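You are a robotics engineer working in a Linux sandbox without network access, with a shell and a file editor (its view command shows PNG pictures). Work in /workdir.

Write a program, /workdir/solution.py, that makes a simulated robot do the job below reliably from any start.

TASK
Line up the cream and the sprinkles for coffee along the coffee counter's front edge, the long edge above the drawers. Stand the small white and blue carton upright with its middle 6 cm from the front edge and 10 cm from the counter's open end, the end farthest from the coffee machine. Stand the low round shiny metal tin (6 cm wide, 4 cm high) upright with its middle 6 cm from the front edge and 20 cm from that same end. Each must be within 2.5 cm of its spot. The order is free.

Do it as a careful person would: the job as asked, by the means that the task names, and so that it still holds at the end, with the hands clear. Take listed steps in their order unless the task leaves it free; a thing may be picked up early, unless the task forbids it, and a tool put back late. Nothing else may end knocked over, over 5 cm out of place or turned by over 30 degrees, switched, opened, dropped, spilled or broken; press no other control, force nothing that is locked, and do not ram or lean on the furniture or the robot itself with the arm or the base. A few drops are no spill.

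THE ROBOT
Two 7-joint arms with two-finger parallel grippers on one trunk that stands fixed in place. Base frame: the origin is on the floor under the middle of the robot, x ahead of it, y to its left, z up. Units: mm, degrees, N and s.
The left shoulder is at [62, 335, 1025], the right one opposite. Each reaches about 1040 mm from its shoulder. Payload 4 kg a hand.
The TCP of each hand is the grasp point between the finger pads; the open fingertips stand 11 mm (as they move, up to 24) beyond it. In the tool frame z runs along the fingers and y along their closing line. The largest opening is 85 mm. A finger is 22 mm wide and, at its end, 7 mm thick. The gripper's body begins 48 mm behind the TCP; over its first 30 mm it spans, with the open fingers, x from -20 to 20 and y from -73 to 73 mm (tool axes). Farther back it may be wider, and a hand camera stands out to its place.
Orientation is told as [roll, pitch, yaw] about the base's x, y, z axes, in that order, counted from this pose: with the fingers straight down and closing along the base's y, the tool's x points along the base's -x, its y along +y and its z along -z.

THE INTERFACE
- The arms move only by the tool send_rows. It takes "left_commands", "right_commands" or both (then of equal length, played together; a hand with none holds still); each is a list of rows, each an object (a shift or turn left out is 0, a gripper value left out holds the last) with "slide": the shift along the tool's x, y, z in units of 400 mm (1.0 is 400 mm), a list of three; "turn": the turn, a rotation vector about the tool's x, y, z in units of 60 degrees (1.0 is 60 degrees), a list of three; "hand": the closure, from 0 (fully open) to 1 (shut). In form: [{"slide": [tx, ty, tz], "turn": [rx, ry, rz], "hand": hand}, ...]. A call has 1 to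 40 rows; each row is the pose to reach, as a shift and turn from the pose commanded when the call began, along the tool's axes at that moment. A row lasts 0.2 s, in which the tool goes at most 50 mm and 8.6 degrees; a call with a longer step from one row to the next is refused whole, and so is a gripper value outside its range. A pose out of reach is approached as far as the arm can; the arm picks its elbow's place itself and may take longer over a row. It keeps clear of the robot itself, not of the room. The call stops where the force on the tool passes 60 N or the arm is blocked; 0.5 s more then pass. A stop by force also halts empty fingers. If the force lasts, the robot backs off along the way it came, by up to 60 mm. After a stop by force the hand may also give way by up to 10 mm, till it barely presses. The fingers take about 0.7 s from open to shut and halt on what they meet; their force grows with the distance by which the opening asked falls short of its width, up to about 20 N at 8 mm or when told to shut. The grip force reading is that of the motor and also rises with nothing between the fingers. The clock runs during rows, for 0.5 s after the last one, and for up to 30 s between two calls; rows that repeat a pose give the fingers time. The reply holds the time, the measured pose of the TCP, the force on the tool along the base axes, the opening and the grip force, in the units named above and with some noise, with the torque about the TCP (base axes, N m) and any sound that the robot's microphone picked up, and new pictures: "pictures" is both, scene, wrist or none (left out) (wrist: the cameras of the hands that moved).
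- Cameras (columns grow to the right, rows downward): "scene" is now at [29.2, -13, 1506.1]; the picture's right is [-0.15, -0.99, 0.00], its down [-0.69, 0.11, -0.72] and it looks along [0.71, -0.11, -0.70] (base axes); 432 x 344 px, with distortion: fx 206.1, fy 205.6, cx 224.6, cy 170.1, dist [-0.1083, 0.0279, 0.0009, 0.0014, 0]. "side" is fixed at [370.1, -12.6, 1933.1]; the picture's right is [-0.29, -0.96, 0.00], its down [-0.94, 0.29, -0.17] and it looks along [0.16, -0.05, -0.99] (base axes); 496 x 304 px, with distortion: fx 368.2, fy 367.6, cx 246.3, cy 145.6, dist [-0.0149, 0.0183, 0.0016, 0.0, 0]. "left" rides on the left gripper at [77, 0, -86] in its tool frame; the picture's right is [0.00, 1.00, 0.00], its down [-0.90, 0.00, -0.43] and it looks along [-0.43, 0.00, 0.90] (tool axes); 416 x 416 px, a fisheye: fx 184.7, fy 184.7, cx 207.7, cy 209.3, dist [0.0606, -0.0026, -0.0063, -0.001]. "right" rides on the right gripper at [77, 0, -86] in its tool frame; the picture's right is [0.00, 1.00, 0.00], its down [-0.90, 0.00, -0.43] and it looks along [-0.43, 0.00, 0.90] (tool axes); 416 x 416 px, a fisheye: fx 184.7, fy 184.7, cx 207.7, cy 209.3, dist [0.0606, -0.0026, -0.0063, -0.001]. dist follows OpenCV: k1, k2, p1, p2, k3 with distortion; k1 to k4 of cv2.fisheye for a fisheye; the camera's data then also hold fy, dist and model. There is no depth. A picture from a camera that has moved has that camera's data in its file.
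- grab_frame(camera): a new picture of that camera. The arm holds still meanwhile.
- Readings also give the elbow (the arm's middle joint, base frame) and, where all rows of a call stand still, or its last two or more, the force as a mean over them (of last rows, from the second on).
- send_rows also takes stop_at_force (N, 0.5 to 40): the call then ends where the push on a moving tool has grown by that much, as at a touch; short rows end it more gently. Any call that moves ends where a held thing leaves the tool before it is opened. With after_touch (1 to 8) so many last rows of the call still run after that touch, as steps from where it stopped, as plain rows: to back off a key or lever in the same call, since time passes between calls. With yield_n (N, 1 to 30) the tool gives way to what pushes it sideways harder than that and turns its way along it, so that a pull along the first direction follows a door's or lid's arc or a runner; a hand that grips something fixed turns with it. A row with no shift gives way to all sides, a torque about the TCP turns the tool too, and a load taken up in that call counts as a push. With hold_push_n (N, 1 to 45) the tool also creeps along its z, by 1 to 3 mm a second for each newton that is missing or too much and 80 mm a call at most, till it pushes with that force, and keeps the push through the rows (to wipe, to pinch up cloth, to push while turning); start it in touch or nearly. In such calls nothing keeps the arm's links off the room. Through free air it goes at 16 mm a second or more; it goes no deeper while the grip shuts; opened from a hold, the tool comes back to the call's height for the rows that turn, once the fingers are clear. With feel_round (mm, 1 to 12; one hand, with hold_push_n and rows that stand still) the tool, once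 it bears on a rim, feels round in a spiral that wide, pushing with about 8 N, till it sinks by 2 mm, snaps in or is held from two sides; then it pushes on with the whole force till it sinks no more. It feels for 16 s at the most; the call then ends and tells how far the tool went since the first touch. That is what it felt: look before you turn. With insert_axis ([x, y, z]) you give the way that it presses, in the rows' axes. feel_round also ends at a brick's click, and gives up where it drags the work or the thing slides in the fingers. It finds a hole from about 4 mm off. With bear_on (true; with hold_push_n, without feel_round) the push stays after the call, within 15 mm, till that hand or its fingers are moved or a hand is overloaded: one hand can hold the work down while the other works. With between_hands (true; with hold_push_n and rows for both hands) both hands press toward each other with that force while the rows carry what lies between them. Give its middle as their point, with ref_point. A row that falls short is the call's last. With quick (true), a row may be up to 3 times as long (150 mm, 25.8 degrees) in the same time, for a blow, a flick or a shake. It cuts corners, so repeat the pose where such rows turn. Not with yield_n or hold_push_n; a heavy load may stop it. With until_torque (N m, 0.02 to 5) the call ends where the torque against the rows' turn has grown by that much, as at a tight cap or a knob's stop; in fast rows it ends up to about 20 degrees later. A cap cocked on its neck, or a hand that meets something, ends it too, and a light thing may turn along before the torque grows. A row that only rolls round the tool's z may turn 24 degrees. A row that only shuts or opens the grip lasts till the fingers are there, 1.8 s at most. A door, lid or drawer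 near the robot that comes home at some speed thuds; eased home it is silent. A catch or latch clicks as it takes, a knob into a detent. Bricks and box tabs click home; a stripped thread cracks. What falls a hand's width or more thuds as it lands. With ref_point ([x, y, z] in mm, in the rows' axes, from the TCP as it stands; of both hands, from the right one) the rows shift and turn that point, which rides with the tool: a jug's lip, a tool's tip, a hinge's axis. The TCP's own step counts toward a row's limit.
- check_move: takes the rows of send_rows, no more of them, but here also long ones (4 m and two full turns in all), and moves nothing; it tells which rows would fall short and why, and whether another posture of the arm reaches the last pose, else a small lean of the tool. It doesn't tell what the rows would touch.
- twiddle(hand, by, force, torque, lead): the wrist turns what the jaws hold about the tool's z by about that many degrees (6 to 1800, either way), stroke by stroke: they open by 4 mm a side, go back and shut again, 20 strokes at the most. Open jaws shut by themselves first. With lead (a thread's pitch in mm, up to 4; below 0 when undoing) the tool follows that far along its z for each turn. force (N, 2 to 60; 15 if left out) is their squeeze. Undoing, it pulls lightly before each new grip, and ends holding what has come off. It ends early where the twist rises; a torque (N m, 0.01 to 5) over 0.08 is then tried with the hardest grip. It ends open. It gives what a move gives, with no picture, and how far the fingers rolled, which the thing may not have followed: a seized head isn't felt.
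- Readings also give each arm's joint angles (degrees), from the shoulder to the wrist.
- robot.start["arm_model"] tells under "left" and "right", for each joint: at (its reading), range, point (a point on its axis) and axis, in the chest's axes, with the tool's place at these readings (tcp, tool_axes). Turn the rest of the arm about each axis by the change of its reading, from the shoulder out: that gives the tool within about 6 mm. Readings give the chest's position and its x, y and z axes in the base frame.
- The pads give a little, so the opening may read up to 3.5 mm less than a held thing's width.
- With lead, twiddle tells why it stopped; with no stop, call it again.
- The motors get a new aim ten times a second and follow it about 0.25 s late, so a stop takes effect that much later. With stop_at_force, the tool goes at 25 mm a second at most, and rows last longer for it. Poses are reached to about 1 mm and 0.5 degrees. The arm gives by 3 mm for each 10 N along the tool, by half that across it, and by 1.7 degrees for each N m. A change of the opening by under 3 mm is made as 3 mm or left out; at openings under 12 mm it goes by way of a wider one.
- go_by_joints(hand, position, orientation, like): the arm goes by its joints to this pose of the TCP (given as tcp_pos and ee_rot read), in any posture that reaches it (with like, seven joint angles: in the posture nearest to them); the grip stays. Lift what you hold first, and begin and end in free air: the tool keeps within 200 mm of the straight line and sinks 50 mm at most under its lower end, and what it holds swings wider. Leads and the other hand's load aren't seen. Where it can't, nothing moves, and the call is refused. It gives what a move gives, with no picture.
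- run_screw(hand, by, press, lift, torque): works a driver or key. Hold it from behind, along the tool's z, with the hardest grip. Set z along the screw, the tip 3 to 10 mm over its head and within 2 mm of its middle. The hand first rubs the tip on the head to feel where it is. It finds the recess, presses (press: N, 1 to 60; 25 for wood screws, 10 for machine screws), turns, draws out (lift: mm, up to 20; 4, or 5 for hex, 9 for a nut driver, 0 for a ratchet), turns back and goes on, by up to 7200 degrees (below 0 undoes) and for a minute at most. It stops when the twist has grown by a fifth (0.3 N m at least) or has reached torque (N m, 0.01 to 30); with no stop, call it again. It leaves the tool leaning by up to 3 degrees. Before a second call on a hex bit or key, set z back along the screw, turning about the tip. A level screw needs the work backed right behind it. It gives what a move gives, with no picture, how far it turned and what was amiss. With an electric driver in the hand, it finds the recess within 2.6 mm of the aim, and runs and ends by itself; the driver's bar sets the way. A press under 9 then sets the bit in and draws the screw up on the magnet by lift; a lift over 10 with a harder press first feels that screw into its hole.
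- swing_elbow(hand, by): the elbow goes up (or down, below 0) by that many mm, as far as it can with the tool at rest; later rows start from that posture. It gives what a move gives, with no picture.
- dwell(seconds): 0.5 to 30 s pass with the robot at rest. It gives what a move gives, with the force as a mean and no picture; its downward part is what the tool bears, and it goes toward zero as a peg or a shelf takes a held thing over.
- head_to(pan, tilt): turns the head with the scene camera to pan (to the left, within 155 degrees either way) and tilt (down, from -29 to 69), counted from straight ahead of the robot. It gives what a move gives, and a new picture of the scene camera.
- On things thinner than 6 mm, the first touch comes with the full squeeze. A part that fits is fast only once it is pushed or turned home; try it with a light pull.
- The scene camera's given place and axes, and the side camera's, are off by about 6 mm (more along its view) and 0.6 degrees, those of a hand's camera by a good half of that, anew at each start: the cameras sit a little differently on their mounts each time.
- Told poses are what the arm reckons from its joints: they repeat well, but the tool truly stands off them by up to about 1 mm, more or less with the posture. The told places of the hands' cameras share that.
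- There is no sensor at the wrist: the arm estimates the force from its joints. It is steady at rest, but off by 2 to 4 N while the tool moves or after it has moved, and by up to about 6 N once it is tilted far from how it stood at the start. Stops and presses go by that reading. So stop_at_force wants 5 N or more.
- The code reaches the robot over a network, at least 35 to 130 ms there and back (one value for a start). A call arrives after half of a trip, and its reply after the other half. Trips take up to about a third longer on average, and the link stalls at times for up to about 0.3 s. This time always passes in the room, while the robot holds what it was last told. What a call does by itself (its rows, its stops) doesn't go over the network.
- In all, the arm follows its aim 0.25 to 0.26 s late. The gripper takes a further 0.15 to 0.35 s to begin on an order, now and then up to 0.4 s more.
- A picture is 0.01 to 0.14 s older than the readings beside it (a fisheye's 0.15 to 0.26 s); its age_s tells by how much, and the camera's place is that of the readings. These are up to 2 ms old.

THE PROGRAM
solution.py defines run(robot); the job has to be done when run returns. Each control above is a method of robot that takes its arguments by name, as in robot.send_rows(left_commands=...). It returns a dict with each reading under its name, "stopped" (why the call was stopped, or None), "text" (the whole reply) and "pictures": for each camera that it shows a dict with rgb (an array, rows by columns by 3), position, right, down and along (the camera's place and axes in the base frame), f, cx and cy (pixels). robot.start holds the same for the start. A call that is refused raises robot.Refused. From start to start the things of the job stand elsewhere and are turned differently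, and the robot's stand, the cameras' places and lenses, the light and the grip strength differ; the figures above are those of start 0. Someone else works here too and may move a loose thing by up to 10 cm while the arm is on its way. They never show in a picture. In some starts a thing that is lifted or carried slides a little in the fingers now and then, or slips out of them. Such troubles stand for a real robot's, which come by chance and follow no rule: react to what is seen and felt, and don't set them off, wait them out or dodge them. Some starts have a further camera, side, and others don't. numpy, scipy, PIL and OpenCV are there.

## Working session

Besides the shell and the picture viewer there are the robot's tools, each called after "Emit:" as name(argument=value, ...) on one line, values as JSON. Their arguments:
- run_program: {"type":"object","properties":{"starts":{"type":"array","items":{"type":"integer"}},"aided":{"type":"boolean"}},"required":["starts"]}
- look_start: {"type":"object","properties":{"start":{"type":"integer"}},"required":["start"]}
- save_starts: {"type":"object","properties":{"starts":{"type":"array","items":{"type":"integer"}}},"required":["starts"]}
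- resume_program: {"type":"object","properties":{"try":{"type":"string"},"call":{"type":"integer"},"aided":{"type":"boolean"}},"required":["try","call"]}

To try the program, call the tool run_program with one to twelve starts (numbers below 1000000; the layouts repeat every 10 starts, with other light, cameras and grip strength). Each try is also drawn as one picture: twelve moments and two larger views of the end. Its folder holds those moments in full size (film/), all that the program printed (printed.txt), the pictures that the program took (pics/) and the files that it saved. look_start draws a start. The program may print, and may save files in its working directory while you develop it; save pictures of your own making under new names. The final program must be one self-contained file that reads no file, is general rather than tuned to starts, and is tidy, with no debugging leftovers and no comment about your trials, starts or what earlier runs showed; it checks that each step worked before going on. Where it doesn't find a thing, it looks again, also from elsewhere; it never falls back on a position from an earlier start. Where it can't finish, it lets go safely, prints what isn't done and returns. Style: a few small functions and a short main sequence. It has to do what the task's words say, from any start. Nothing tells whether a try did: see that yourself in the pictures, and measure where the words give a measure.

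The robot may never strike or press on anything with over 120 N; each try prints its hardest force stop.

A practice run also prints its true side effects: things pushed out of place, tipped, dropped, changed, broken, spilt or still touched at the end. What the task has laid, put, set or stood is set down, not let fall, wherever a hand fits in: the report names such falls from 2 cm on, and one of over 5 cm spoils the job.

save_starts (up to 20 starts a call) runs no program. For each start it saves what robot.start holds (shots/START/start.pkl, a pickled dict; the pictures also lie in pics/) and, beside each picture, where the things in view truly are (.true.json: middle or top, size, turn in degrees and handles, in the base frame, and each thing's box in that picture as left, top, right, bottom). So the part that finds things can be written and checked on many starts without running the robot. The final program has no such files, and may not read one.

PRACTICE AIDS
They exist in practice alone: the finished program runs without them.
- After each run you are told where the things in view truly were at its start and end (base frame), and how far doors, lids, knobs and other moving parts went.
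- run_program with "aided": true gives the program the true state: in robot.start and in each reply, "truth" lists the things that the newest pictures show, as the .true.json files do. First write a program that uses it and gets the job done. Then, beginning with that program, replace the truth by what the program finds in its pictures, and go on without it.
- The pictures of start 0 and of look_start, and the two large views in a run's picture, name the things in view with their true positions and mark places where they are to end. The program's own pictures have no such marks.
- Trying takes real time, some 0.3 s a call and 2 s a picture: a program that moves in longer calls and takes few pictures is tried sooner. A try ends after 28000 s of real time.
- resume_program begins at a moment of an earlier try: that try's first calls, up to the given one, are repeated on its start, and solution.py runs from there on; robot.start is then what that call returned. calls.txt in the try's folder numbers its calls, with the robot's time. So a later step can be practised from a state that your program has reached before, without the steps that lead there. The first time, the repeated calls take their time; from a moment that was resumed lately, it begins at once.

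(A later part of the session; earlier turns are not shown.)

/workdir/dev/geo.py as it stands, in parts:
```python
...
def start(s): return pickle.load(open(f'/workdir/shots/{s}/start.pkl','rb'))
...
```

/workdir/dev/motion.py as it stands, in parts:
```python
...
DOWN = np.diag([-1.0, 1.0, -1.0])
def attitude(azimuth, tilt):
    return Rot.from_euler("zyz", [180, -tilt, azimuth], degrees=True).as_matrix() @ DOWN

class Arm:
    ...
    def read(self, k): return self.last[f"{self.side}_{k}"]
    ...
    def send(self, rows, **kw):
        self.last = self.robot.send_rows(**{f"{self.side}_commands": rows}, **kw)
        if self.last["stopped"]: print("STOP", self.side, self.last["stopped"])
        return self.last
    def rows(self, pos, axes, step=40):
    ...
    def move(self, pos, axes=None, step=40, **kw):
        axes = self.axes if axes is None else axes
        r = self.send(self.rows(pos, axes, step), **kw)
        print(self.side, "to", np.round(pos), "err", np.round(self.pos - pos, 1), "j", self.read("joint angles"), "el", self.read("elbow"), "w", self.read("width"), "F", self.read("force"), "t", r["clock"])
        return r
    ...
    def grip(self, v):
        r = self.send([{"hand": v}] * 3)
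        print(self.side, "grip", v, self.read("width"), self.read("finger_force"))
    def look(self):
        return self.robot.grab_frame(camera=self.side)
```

```bash
cd /workdir && cat runs/004_start6/printed.txt | cut -c1-230 | grep -v "^right_\|^left_\|^chest\|^head"; ls runs/004_start6/pics | grep png | tr '\n' ' '; cut -c1-150 runs/004_start6/calls.txt | head -8
```

```text
right to [ 400 -250 1200] err [ 0.1 -0.3 -0.5] j [10.7, 5.8, -2.6, 72.2, 0.2, 102.0, 166.8] el [102.1, -326.9, 1443.0] w 85.2 F [0.6, -0.9, -0.2] t 1.3
right to [ 540 -200 1200] err [0.1 0.7 0. ] j [13.8, 29.5, -3.3, 38.4, 1.8, 112.2, 164.0] el [262.0, -285.9, 1391.0] w 85.2 F [-0.6, -0.8, -1.3] t 2.9
right to [ 400 -200 1200] err [-0.4 -0.5 -0.3] j [15.3, 7.8, -6.7, 69.9, 1.0, 102.1, 158.3] el [115.0, -319.8, 1442.0] w 85.2 F [-0.7, -1.9, -1.7] t 4.2
left to [ 450  170 1230] err [0.7 0.3 0.2] j [100.3, -15.4, 43.7, 94.6, 44.1, 74.8, -59.2] el [86.1, 433.9, 1432.1] w 85.2 F [0.0, 0.3, -0.6] t 13.3
right to [ 450 -200 1230] err [-0.2  0.2  0. ] j [60.0, -12.7, 19.0, 96.3, 31.4, 65.9, -45.5] el [20.0, -411.0, 1435.9] w 85.2 F [0.6, 1.2, -1.5] t 15.3
left to [ 400  330 1230] err [0.4 0.4 0.2] j [89.3, -38.7, 27.4, 104.1, 52.2, 88.3, -54.9] el [63.0, 591.1, 1354.9] w 85.2 F [-0.8, -1.3, -0.3] t 16.9
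{'name': 'double cream carton', 'centre': [731.0, -42.0, 986.0], 'size': [57.0, 57.0, 133.0], 'yaw': -116.0, 'tilt': 0, 'foot_top_z': [920.0, 1053.0]}
right to [ 724.  -55. 1192.] err [-9.9 -6.6  1.4] j [13.3, 52.4, 26.6, 2.3, -48.9, 103.2, 40.0] el [387.1, -259.2, 1279.0] w 85.2 F [-1.8, -1.4, -2.1] t 20.7
{'name': 'double cream carton', 'centre': [731.0, -42.0, 986.0], 'size': [57.0, 57.0, 133.0], 'yaw': -116.0, 'tilt': 0, 'foot_top_z': [920.0, 1053.0]}
right to [ 724.  -55. 1112.] err [-0.4  0.4 -0.4] j [20.1, 46.5, 26.4, 33.1, -44.4, 86.2, 56.1] el [351.1, -229.9, 1311.9] w 85.2 F [-0.6, -0.7, -1.3] t 22.4
{'name': 'double cream carton', 'centre': [731.0, -42.0, 986.0], 'size': [57.0, 57.0, 133.0], 'yaw': -116.0, 'tilt': 0, 'foot_top_z': [920.0, 1053.0]}
right to [ 724.  -55. 1112.] err [-0.3  0.2 -0.1] j [19.9, 46.7, 26.3, 32.6, -44.6, 86.6, 56.4] el [351.9, -231.1, 1311.1] w 85.2 F [-0.3, -0.6, -0.8] t 23.4
right to [ 731.  -42. 1016.] err [0.1 1.1 0.9] j [23.5, 48.0, 26.1, 48.4, -46.1, 72.6, 64.6] el [351.0, -209.9, 1304.0] w 85.2 F [-0.3, 0.1, -1.3] t 24.9
right grip 1 55.2 44.4
right to [ 731.  -42. 1051.] err [ 0.  -1.1 -0.6] j [22.6, 47.5, 26.2, 43.1, -45.0, 77.2, 61.2] el [349.8, -216.1, 1307.0] w 55.2 F [0.0, -0.3, -5.7] t 28.1
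{'name': 'double cream carton', 'centre': [731.0, -43.0, 1021.0], 'size': [57.0, 57.0, 133.0], 'yaw': -116.0, 'tilt': 0, 'foot_top_z': [954.0, 1087.0]}
right to [ 510. -210. 1051.] err [ 0.3 -0.3 -0.3] j [92.2, 8.6, 80.4, 111.5, -2.8, 37.4, -12.1] el [68.0, -260.2, 1439.8] w 55.2 F [-0.6, 0.7, -4.4] t 31.1
{'name': 'double cream carton', 'centre': [509.0, -211.0, 1020.0], 'size': [57.0, 57.0, 133.0], 'yaw': 180.0, 'tilt': 0, 'foot_top_z': [954.0, 1087.0]}
STOP right stopped in row 9 (right hand): the force on the tool changed by as much as was asked; the commanded pose now lies on the row's line, as far along as the tool got
right to [ 510. -210. 1010.] err [0.  0.4 6.9] j [83.3, 12.0, 72.9, 115.3, -8.9, 32.0, -7.2] el [81.0, -238.9, 1435.0] w 55.2 F [-0.4, 0.9, -4.7] t 33.6
clock: 33.6
right joints allow a turn about the tool's z of: [220.0, -200.0]
stopped in row 9 (right hand): the force on the tool changed by as much as was asked; the commanded pose now lies on the row's line, as far along as the tool got
right grip 0 84.8 0.0
right to [ 495. -210. 1123.] err [-0.4  0.2  0. ] j [122.3, 9.2, 112.4, 102.4, -3.1, 51.5, -10.9] el [33.1, -260.9, 1439.2] w 84.8 F [0.5, 1.2, -2.5] t 36.8
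{'name': 'double cream carton', 'centre': [509.0, -210.0, 986.0], 'size': [57.0, 57.0, 133.0], 'yaw': -180.0, 'tilt': 0, 'foot_top_z': [920.0, 1053.0]}
right to [ 350 -420 1230] err [1.1 0.6 1.1] j [115.6, 21.6, 169.0, 95.7, -27.8, 86.7, 50.6] el [8.9, -180.9, 1415.9] w 84.8 F [0.0, 1.6, -0.5] t 38.9
left to [ 560  170 1230] err [ 0.4 -0.6 -0.7] j [137.0, -12.8, 94.2, 83.7, 40.8, 66.1, -46.3] el [131.9, 380.1, 1437.1] w 85.2 F [-0.4, 0.9, 0.3] t 41.1
{'name': 'sprinkles tin', 'centre': [850.0, 200.0, 941.0], 'size': [62.0, 62.0, 42.0], 'yaw': 0.0, 'tilt': 0, 'foot_top_z': [920.0, 962.0]}
left to [ 827.  200. 1130.] err [0.4 2.7 0.4] j [174.2, -51.9, 116.3, 36.5, 63.6, 75.5, -28.0] el [388.1, 348.1, 1289.0] w 85.2 F [-0.1, 0.3, -1.4] t 44.1
{'name': 'sprinkles tin', 'centre': [850.0, 200.0, 941.0], 'size': [62.0, 62.0, 42.0], 'yaw': 0.0, 'tilt': 0, 'foot_top_z': [920.0, 962.0]}
left to [ 827.  200. 1040.] err [-0.1 -2.8 -1.1] j [169.5, -53.5, 119.8, 54.0, 65.6, 63.2, -39.0] el [392.2, 375.8, 1280.1] w 85.2 F [0.8, 0.5, 1.3] t 46.0
{'name': 'sprinkles tin', 'centre': [850.0, 200.0, 941.0], 'size': [62.0, 62.0, 42.0], 'yaw': 0.0, 'tilt': 0, 'foot_top_z': [920.0, 962.0]}
left to [ 827.  200. 1040.] err [-0.1  0.9  0.1] j [168.8, -53.4, 119.5, 54.2, 65.3, 62.9, -38.8] el [391.0, 380.0, 1280.0] w 85.2 F [0.8, 0.0, 0.9] t 47.0
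left to [850. 200. 947.] err [-0.4  0.1 -0.8] j [169.5, -59.8, 124.4, 57.4, 69.0, 54.1, -42.8] el [418.1, 380.8, 1241.1] w 85.2 F [-0.2, 0.2, -0.5] t 48.7
left grip 1 61.2 44.7
left to [850. 200. 982.] err [ 0.5  0.2 -0.3] j [170.0, -58.2, 122.7, 54.4, 67.7, 57.6, -40.7] el [411.9, 377.0, 1251.2] w 61.2 F [-0.6, 0.2, -1.2] t 51.7
{'name': 'sprinkles tin', 'centre': [851.0, 200.0, 976.0], 'size': [62.0, 62.0, 42.0], 'yaw': 0.0, 'tilt': 1, 'foot_top_z': [954.0, 997.0]}
left to [750. -10. 982.] err [14.8 33.9 -0.6] j [175.4, -68.9, 90.3, 64.9, 95.5, 73.6, -46.4] el [450.0, 350.1, 1182.0] w 61.2 F [0.9, 0.5, 0.9] t 54.3
left to [ 510. -110.  982.] err [ 0.5 -0.4 -0.2] j [175.2, -67.9, 79.6, 95.7, 87.5, 69.0, -37.3] el [447.2, 351.8, 1189.1] w 61.2 F [0.3, 1.0, 0.1] t 57.3
{'name': 'sprinkles tin', 'centre': [511.0, -111.0, 976.0], 'size': [62.0, 62.0, 42.0], 'yaw': -59.0, 'tilt': 0, 'foot_top_z': [955.0, 997.0]}
STOP left stopped in row 9 (left hand): the force on the tool changed by as much as was asked; the commanded pose now lies on the row's line, as far along as the tool got
left to [ 510. -110.  941.] err [ 0.8 -0.6  5.9] j [174.9, -70.5, 82.4, 98.5, 90.9, 66.1, -39.1] el [453.9, 353.9, 1170.9] w 61.2 F [-1.0, 0.5, 3.7] t 59.8
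clock: 59.8
left joints allow a turn about the tool's z of: [210.0, -130.0]
stopped in row 9 (left hand): the force on the tool changed by as much as was asked; the commanded pose now lies on the row's line, as far along as the tool got
left grip 0 84.8 0.1
left to [ 499.  -91. 1060.] err [-0.3  1.5  0.1] j [172.5, -61.4, 73.1, 91.4, 78.4, 74.1, -32.4] el [424.9, 368.0, 1231.1] w 84.8 F [-0.3, 0.8, 0.6] t 62.8
{'name': 'sprinkles tin', 'centre': [511.0, -111.0, 941.0], 'size': [62.0, 62.0, 42.0], 'yaw': -60.0, 'tilt': 0, 'foot_top_z': [920.0, 962.0]}
left to [ 499.  -89. 1180.] err [ 1.2  0.4 -0.3] j [175.3, -50.7, 71.5, 72.9, 67.0, 82.2, -21.1] el [382.0, 346.9, 1295.9] w 84.8 F [-1.3, 0.8, 0.9] t 64.8
000_left.png 000_right.png 000_scene.png 000_side.png 002_right.png 004_right.png 011_left.png 013_right.png 014_scene.png 018_right.png 020_right.png 023_right.png 026_right.png 028_right.png 030_right.png 035_right.png 039_left.png 042_left.png 044_left.png 047_left.png 050_left.png 052_left.png 056_left.png 061_left.png 063_left.png 1 1.3 s send_rows
2 1.4 s grab_frame
3 2.9 s send_rows
4 2.9 s grab_frame
5 4.2 s send_rows
6 7.9 s send_rows
7 11.2 s send_rows
8 13.3 s send_rows
```

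View /workdir/runs/004_start6/film.png

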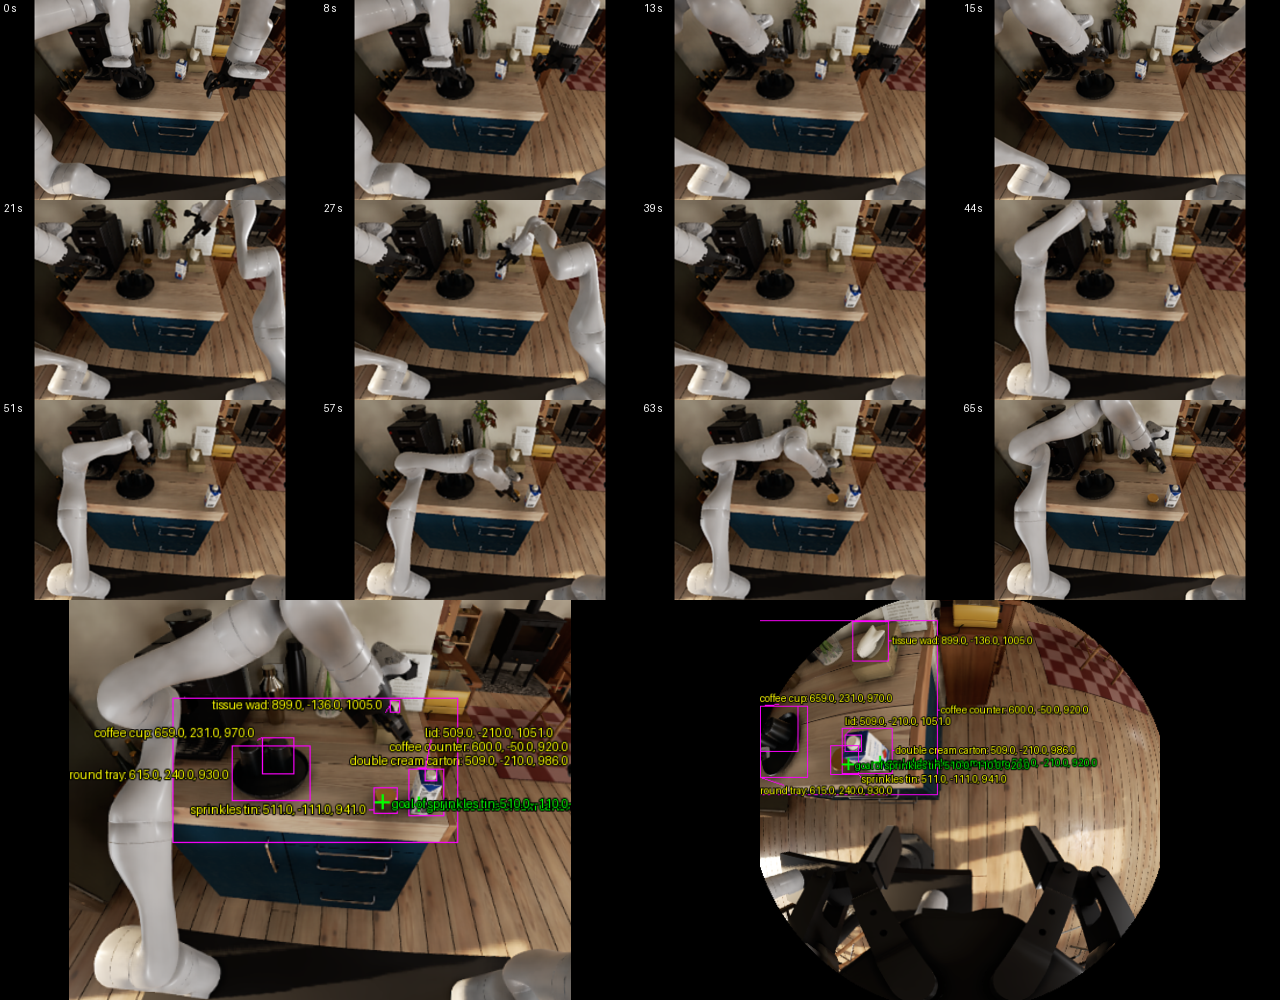

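```bash
cd /workdir && cat > dev/sheet.py <<'E'
import sys,glob,cv2,numpy as np,os
run=sys.argv[1]; names=sys.argv[2].split(',') if len(sys.argv)>2 else None
fs=sorted(glob.glob(f'/workdir/runs/{run}/pics/*.png'))
if names: fs=[f for f in fs if os.path.basename(f)[:3] in names]
cols=int(sys.argv[3]) if len(sys.argv)>3 else 4
S=int(sys.argv[4]) if len(sys.argv)>4 else 416
ims=[]
for f in fs:
    im=cv2.resize(cv2.imread(f),(S,S),interpolation=cv2.INTER_CUBIC); cv2.putText(im,os.path.basename(f)[:-4],(3,15),0,0.5,(0,255,255),1); ims.append(im)
while len(ims)%cols: ims.append(np.zeros_like(ims[0]))
cv2.imwrite('/workdir/dev/m_a.png',np.vstack([np.hstack(ims[i:i+cols]) for i in range(0,len(ims),cols)]))
E
python3 dev/sheet.py 004_start6 002,004,011,013,018,020,023,028,030,035,039,042,044,047,052,061
```

```text
(no output)
```

View /workdir/dev/m_a.png

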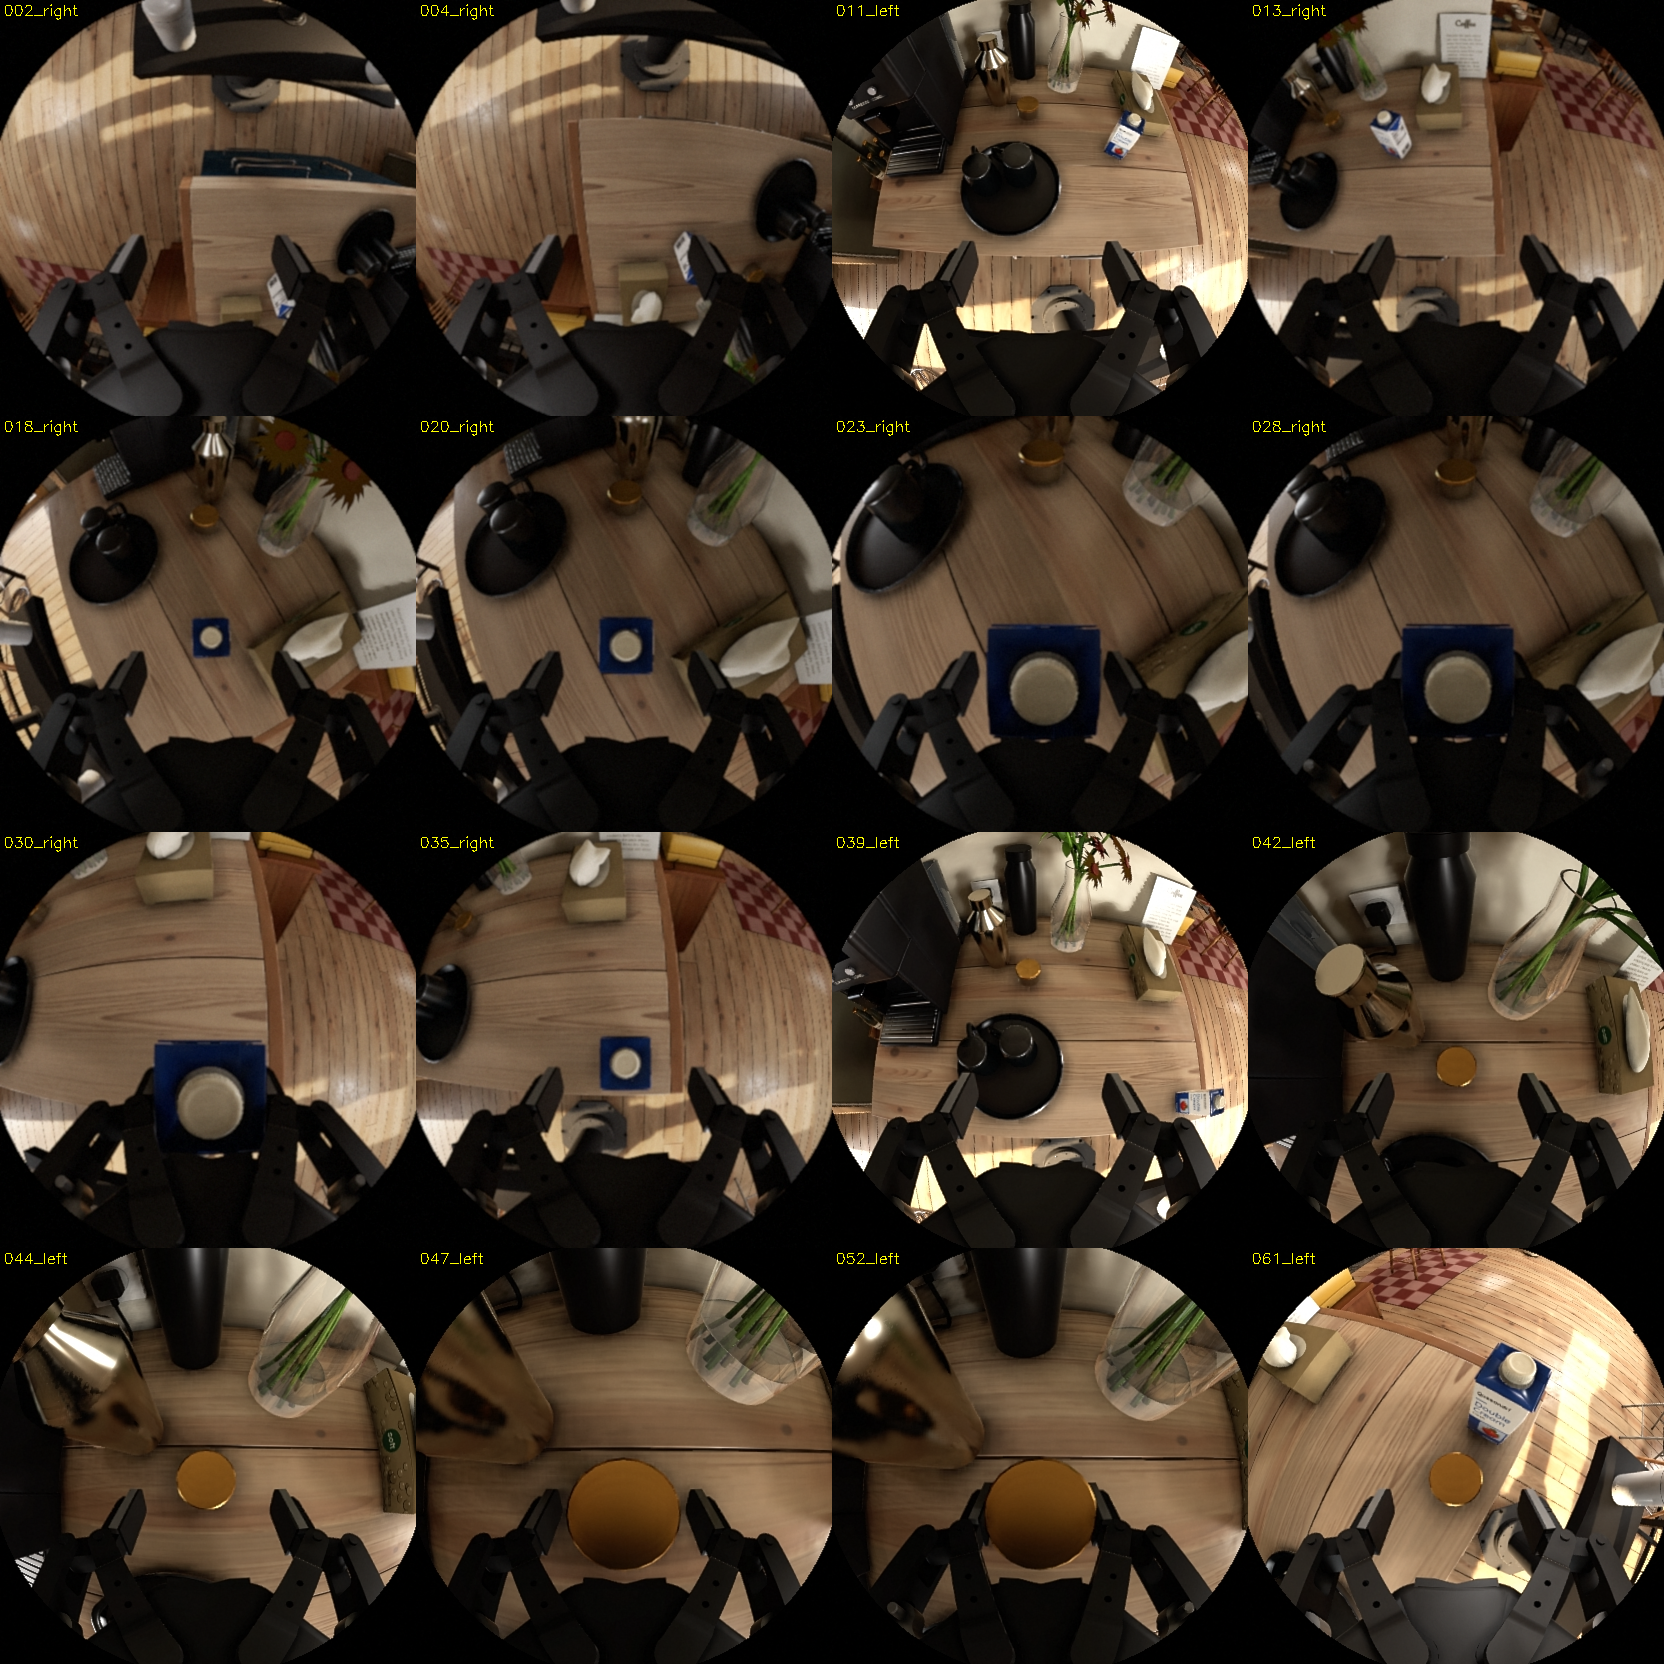

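```bash
cd /workdir && python3 - <<'E'
s=open('dev/motion.py').read()
s=s.replace('''        if self.last["stopped"]: print("STOP", self.side, self.last["stopped"])
''','''        if self.last["stopped"]: log("STOP", self.side, self.last["stopped"])
        watch(self.last)
''').replace('print(self.side, "to"','log(self.side, "to"').replace('print(self.side, "grip"','log(self.side, "grip"')
s=s.replace('''        return self.robot.grab_frame(camera=self.side)''','''        r = self.robot.grab_frame(camera=self.side); watch(r)
        return r
    def by_joints(self, pos, axes, like):
        e = Rot.from_matrix(axes @ DOWN).as_euler("xyz", degrees=True)
        self.last = self.robot.go_by_joints(hand=self.side, position=list(map(float, pos)), orientation=list(e), like=like)
        log(self.side, "joints", np.round(pos), np.round(self.pos - pos, 1), self.read("joint angles"), self.last["clock"], self.last["stopped"])''')
s+='''
import json
LOG = open("log.txt", "w")
SEEN = {}
def log(*a): print(*a, file=LOG, flush=True)
def watch(r):
    for t in r.get("truth") or []:
        if "centre" in t and t["name"] not in ("lid", "coffee cup"):
            v = (t["centre"], t.get("yaw"), t.get("tilt"))
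            if t["name"] in SEEN and SEEN[t["name"]][0] != v: log("   TRUTH", t["name"], v)
            SEEN[t["name"]] = (v, t)
    if r.get("pictures"):
        with open("truths.jsonl", "a") as f:
            f.write(json.dumps({"pics": {c: list(map(float, p["position"])) for c, p in r["pictures"].items()}, "truth": r.get("truth")}) + "\\n")
'''
open('dev/motion.py','w').write(s)
E
cat > dev/aided1.py <<'E'
def thing(name): return SEEN[name][1]
SH = {"left": np.array([62, 335, 1025.]), "right": np.array([62, -335, 1025.])}
def choose(arm, g, azs, high, lo):
    for tilt in range(lo, 66, 5):
        d = [max(np.linalg.norm(g + [0, 0, h] - attitude(a, tilt)[:, 2] * 310 - SH[arm.side]) for h in (0, high)) for a in azs]
        if min(d) < 715: break
    return azs[int(np.argmin(d))], tilt

def do(arm, name, goal, dz, lo, goal_az, via, survey):
    for attempt in range(3):
        for k in range(4):
            c = thing(name); g = np.array(c["centre"]) + [0, 0, dz]
            azs = [(c["yaw"] + 90 * i + 180) % 360 - 180 for i in range(4)] if "carton" in name else [0]
            az, tilt = choose(arm, g, azs, 110, lo); A = attitude(az, tilt)
            log("plan", az, tilt)
            arm.move(g + [0, 0, 90] - A[:, 2] * 30, A); arm.look()
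            if np.linalg.norm(np.array(thing(name)["centre"]) - c["centre"]) < 3: break
            print("MOVED", name, c["centre"], thing(name)["centre"], thing(name)["yaw"] - c["yaw"], "k", k)
        arm.move(g + [0, 0, 45] - A[:, 2] * 15, A, step=25); arm.look()
        if np.linalg.norm(np.array(thing(name)["centre"]) - c["centre"]) > 3:
            print("MOVED LATE", name, c["centre"], thing(name)["centre"]); arm.move(g + [0, 0, 90] - A[:, 2] * 30, A); continue
        arm.move(g, A, step=15); arm.look()
        if np.linalg.norm(np.array(thing(name)["centre"]) - c["centre"]) > 3:
            print("MOVED LAST", name, c["centre"], thing(name)["centre"]); arm.move(g + [0, 0, 90] - A[:, 2] * 30, A); continue
        arm.grip(1)
        B = attitude(goal_az, tilt)
        way = [(g + [0, 0, 35], A, 12)] + [([v[0], v[1], g[2] + 35], attitude((az + goal_az) / 2, tilt), 25) for v in via if attempt == 0] + [([goal[0], goal[1], g[2] + 35], B, 25)]
        ok = True
        for p, X, step in way:
            r = arm.move(np.array(p), X, step=step); arm.look()
            off = np.array(thing(name)["centre"]) + [0, 0, dz] - arm.pos
            if np.abs(off).max() > 3 or thing(name)["tilt"] > 2: print("SLIDE", name, np.round(off), thing(name)["tilt"], arm.read("width"))
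            if r["stopped"] or arm.read("width") < 40:
                print("LOST", r["stopped"], arm.read("width")); ok = False; break
        if ok:
            arm.move(np.array([goal[0], goal[1], g[2] - 6]), B, step=5, stop_at_force=6)
        X = arm.axes
        arm.grip(0); arm.look()
        arm.move(arm.pos + [0, 0, 90] - X[:, 2] * 30, X); arm.look()
        c = thing(name)
        print(name, "err", np.round(np.array(c["centre"][:2]) - goal[:2]), "tilt", c["tilt"])
        if c["tilt"] > 10 or np.linalg.norm(np.array(c["centre"][:2]) - goal[:2]) < 15: break

def run(robot):
    watch(robot.start)
    L, R = Arm(robot, "left"), Arm(robot, "right")
    top = [t for t in robot.start["truth"] if t["name"] == "coffee counter"][0]["top"]
    corner = np.array(top) + [-150, -260, 0]
    L.move(np.array([400, 350, 1200]), DOWN)
    R.move([400, -300, 1180], DOWN); R.look()
    R.move([400, -150, 1180], DOWN); R.look()
    R.move([540, -200, 1180], DOWN); R.look()
    R.by_joints(np.array([550, -170, 1170]), attitude(0, 25), [20, 20, 0, 70, 0, 70, -20]); R.look()
    R.move([560, -20, 1170], attitude(20, 25)); R.look()
    do(R, "double cream carton", corner + [60, 100, 0], 30, 25, 0, [], None)
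    R.move([480, -480, 1170], attitude(0, 10))
    L.by_joints(np.array([500, 200, 1170]), attitude(0, 20), [20, 20, 0, 70, 0, 70, -20]); L.look()
    L.move([600, 50, 1170], attitude(0, 25)); L.look()
    do(L, "sprinkles tin", corner + [60, 200, 0], 7, 35, -60, [corner + [320, 330, 0]], None)
    L.move([corner[0] + 70, corner[1] + 170, 1170], attitude(-30, 20)); L.look()
E
cat dev/motion.py dev/aided1.py > solution.py
```

```text
(no output)
```

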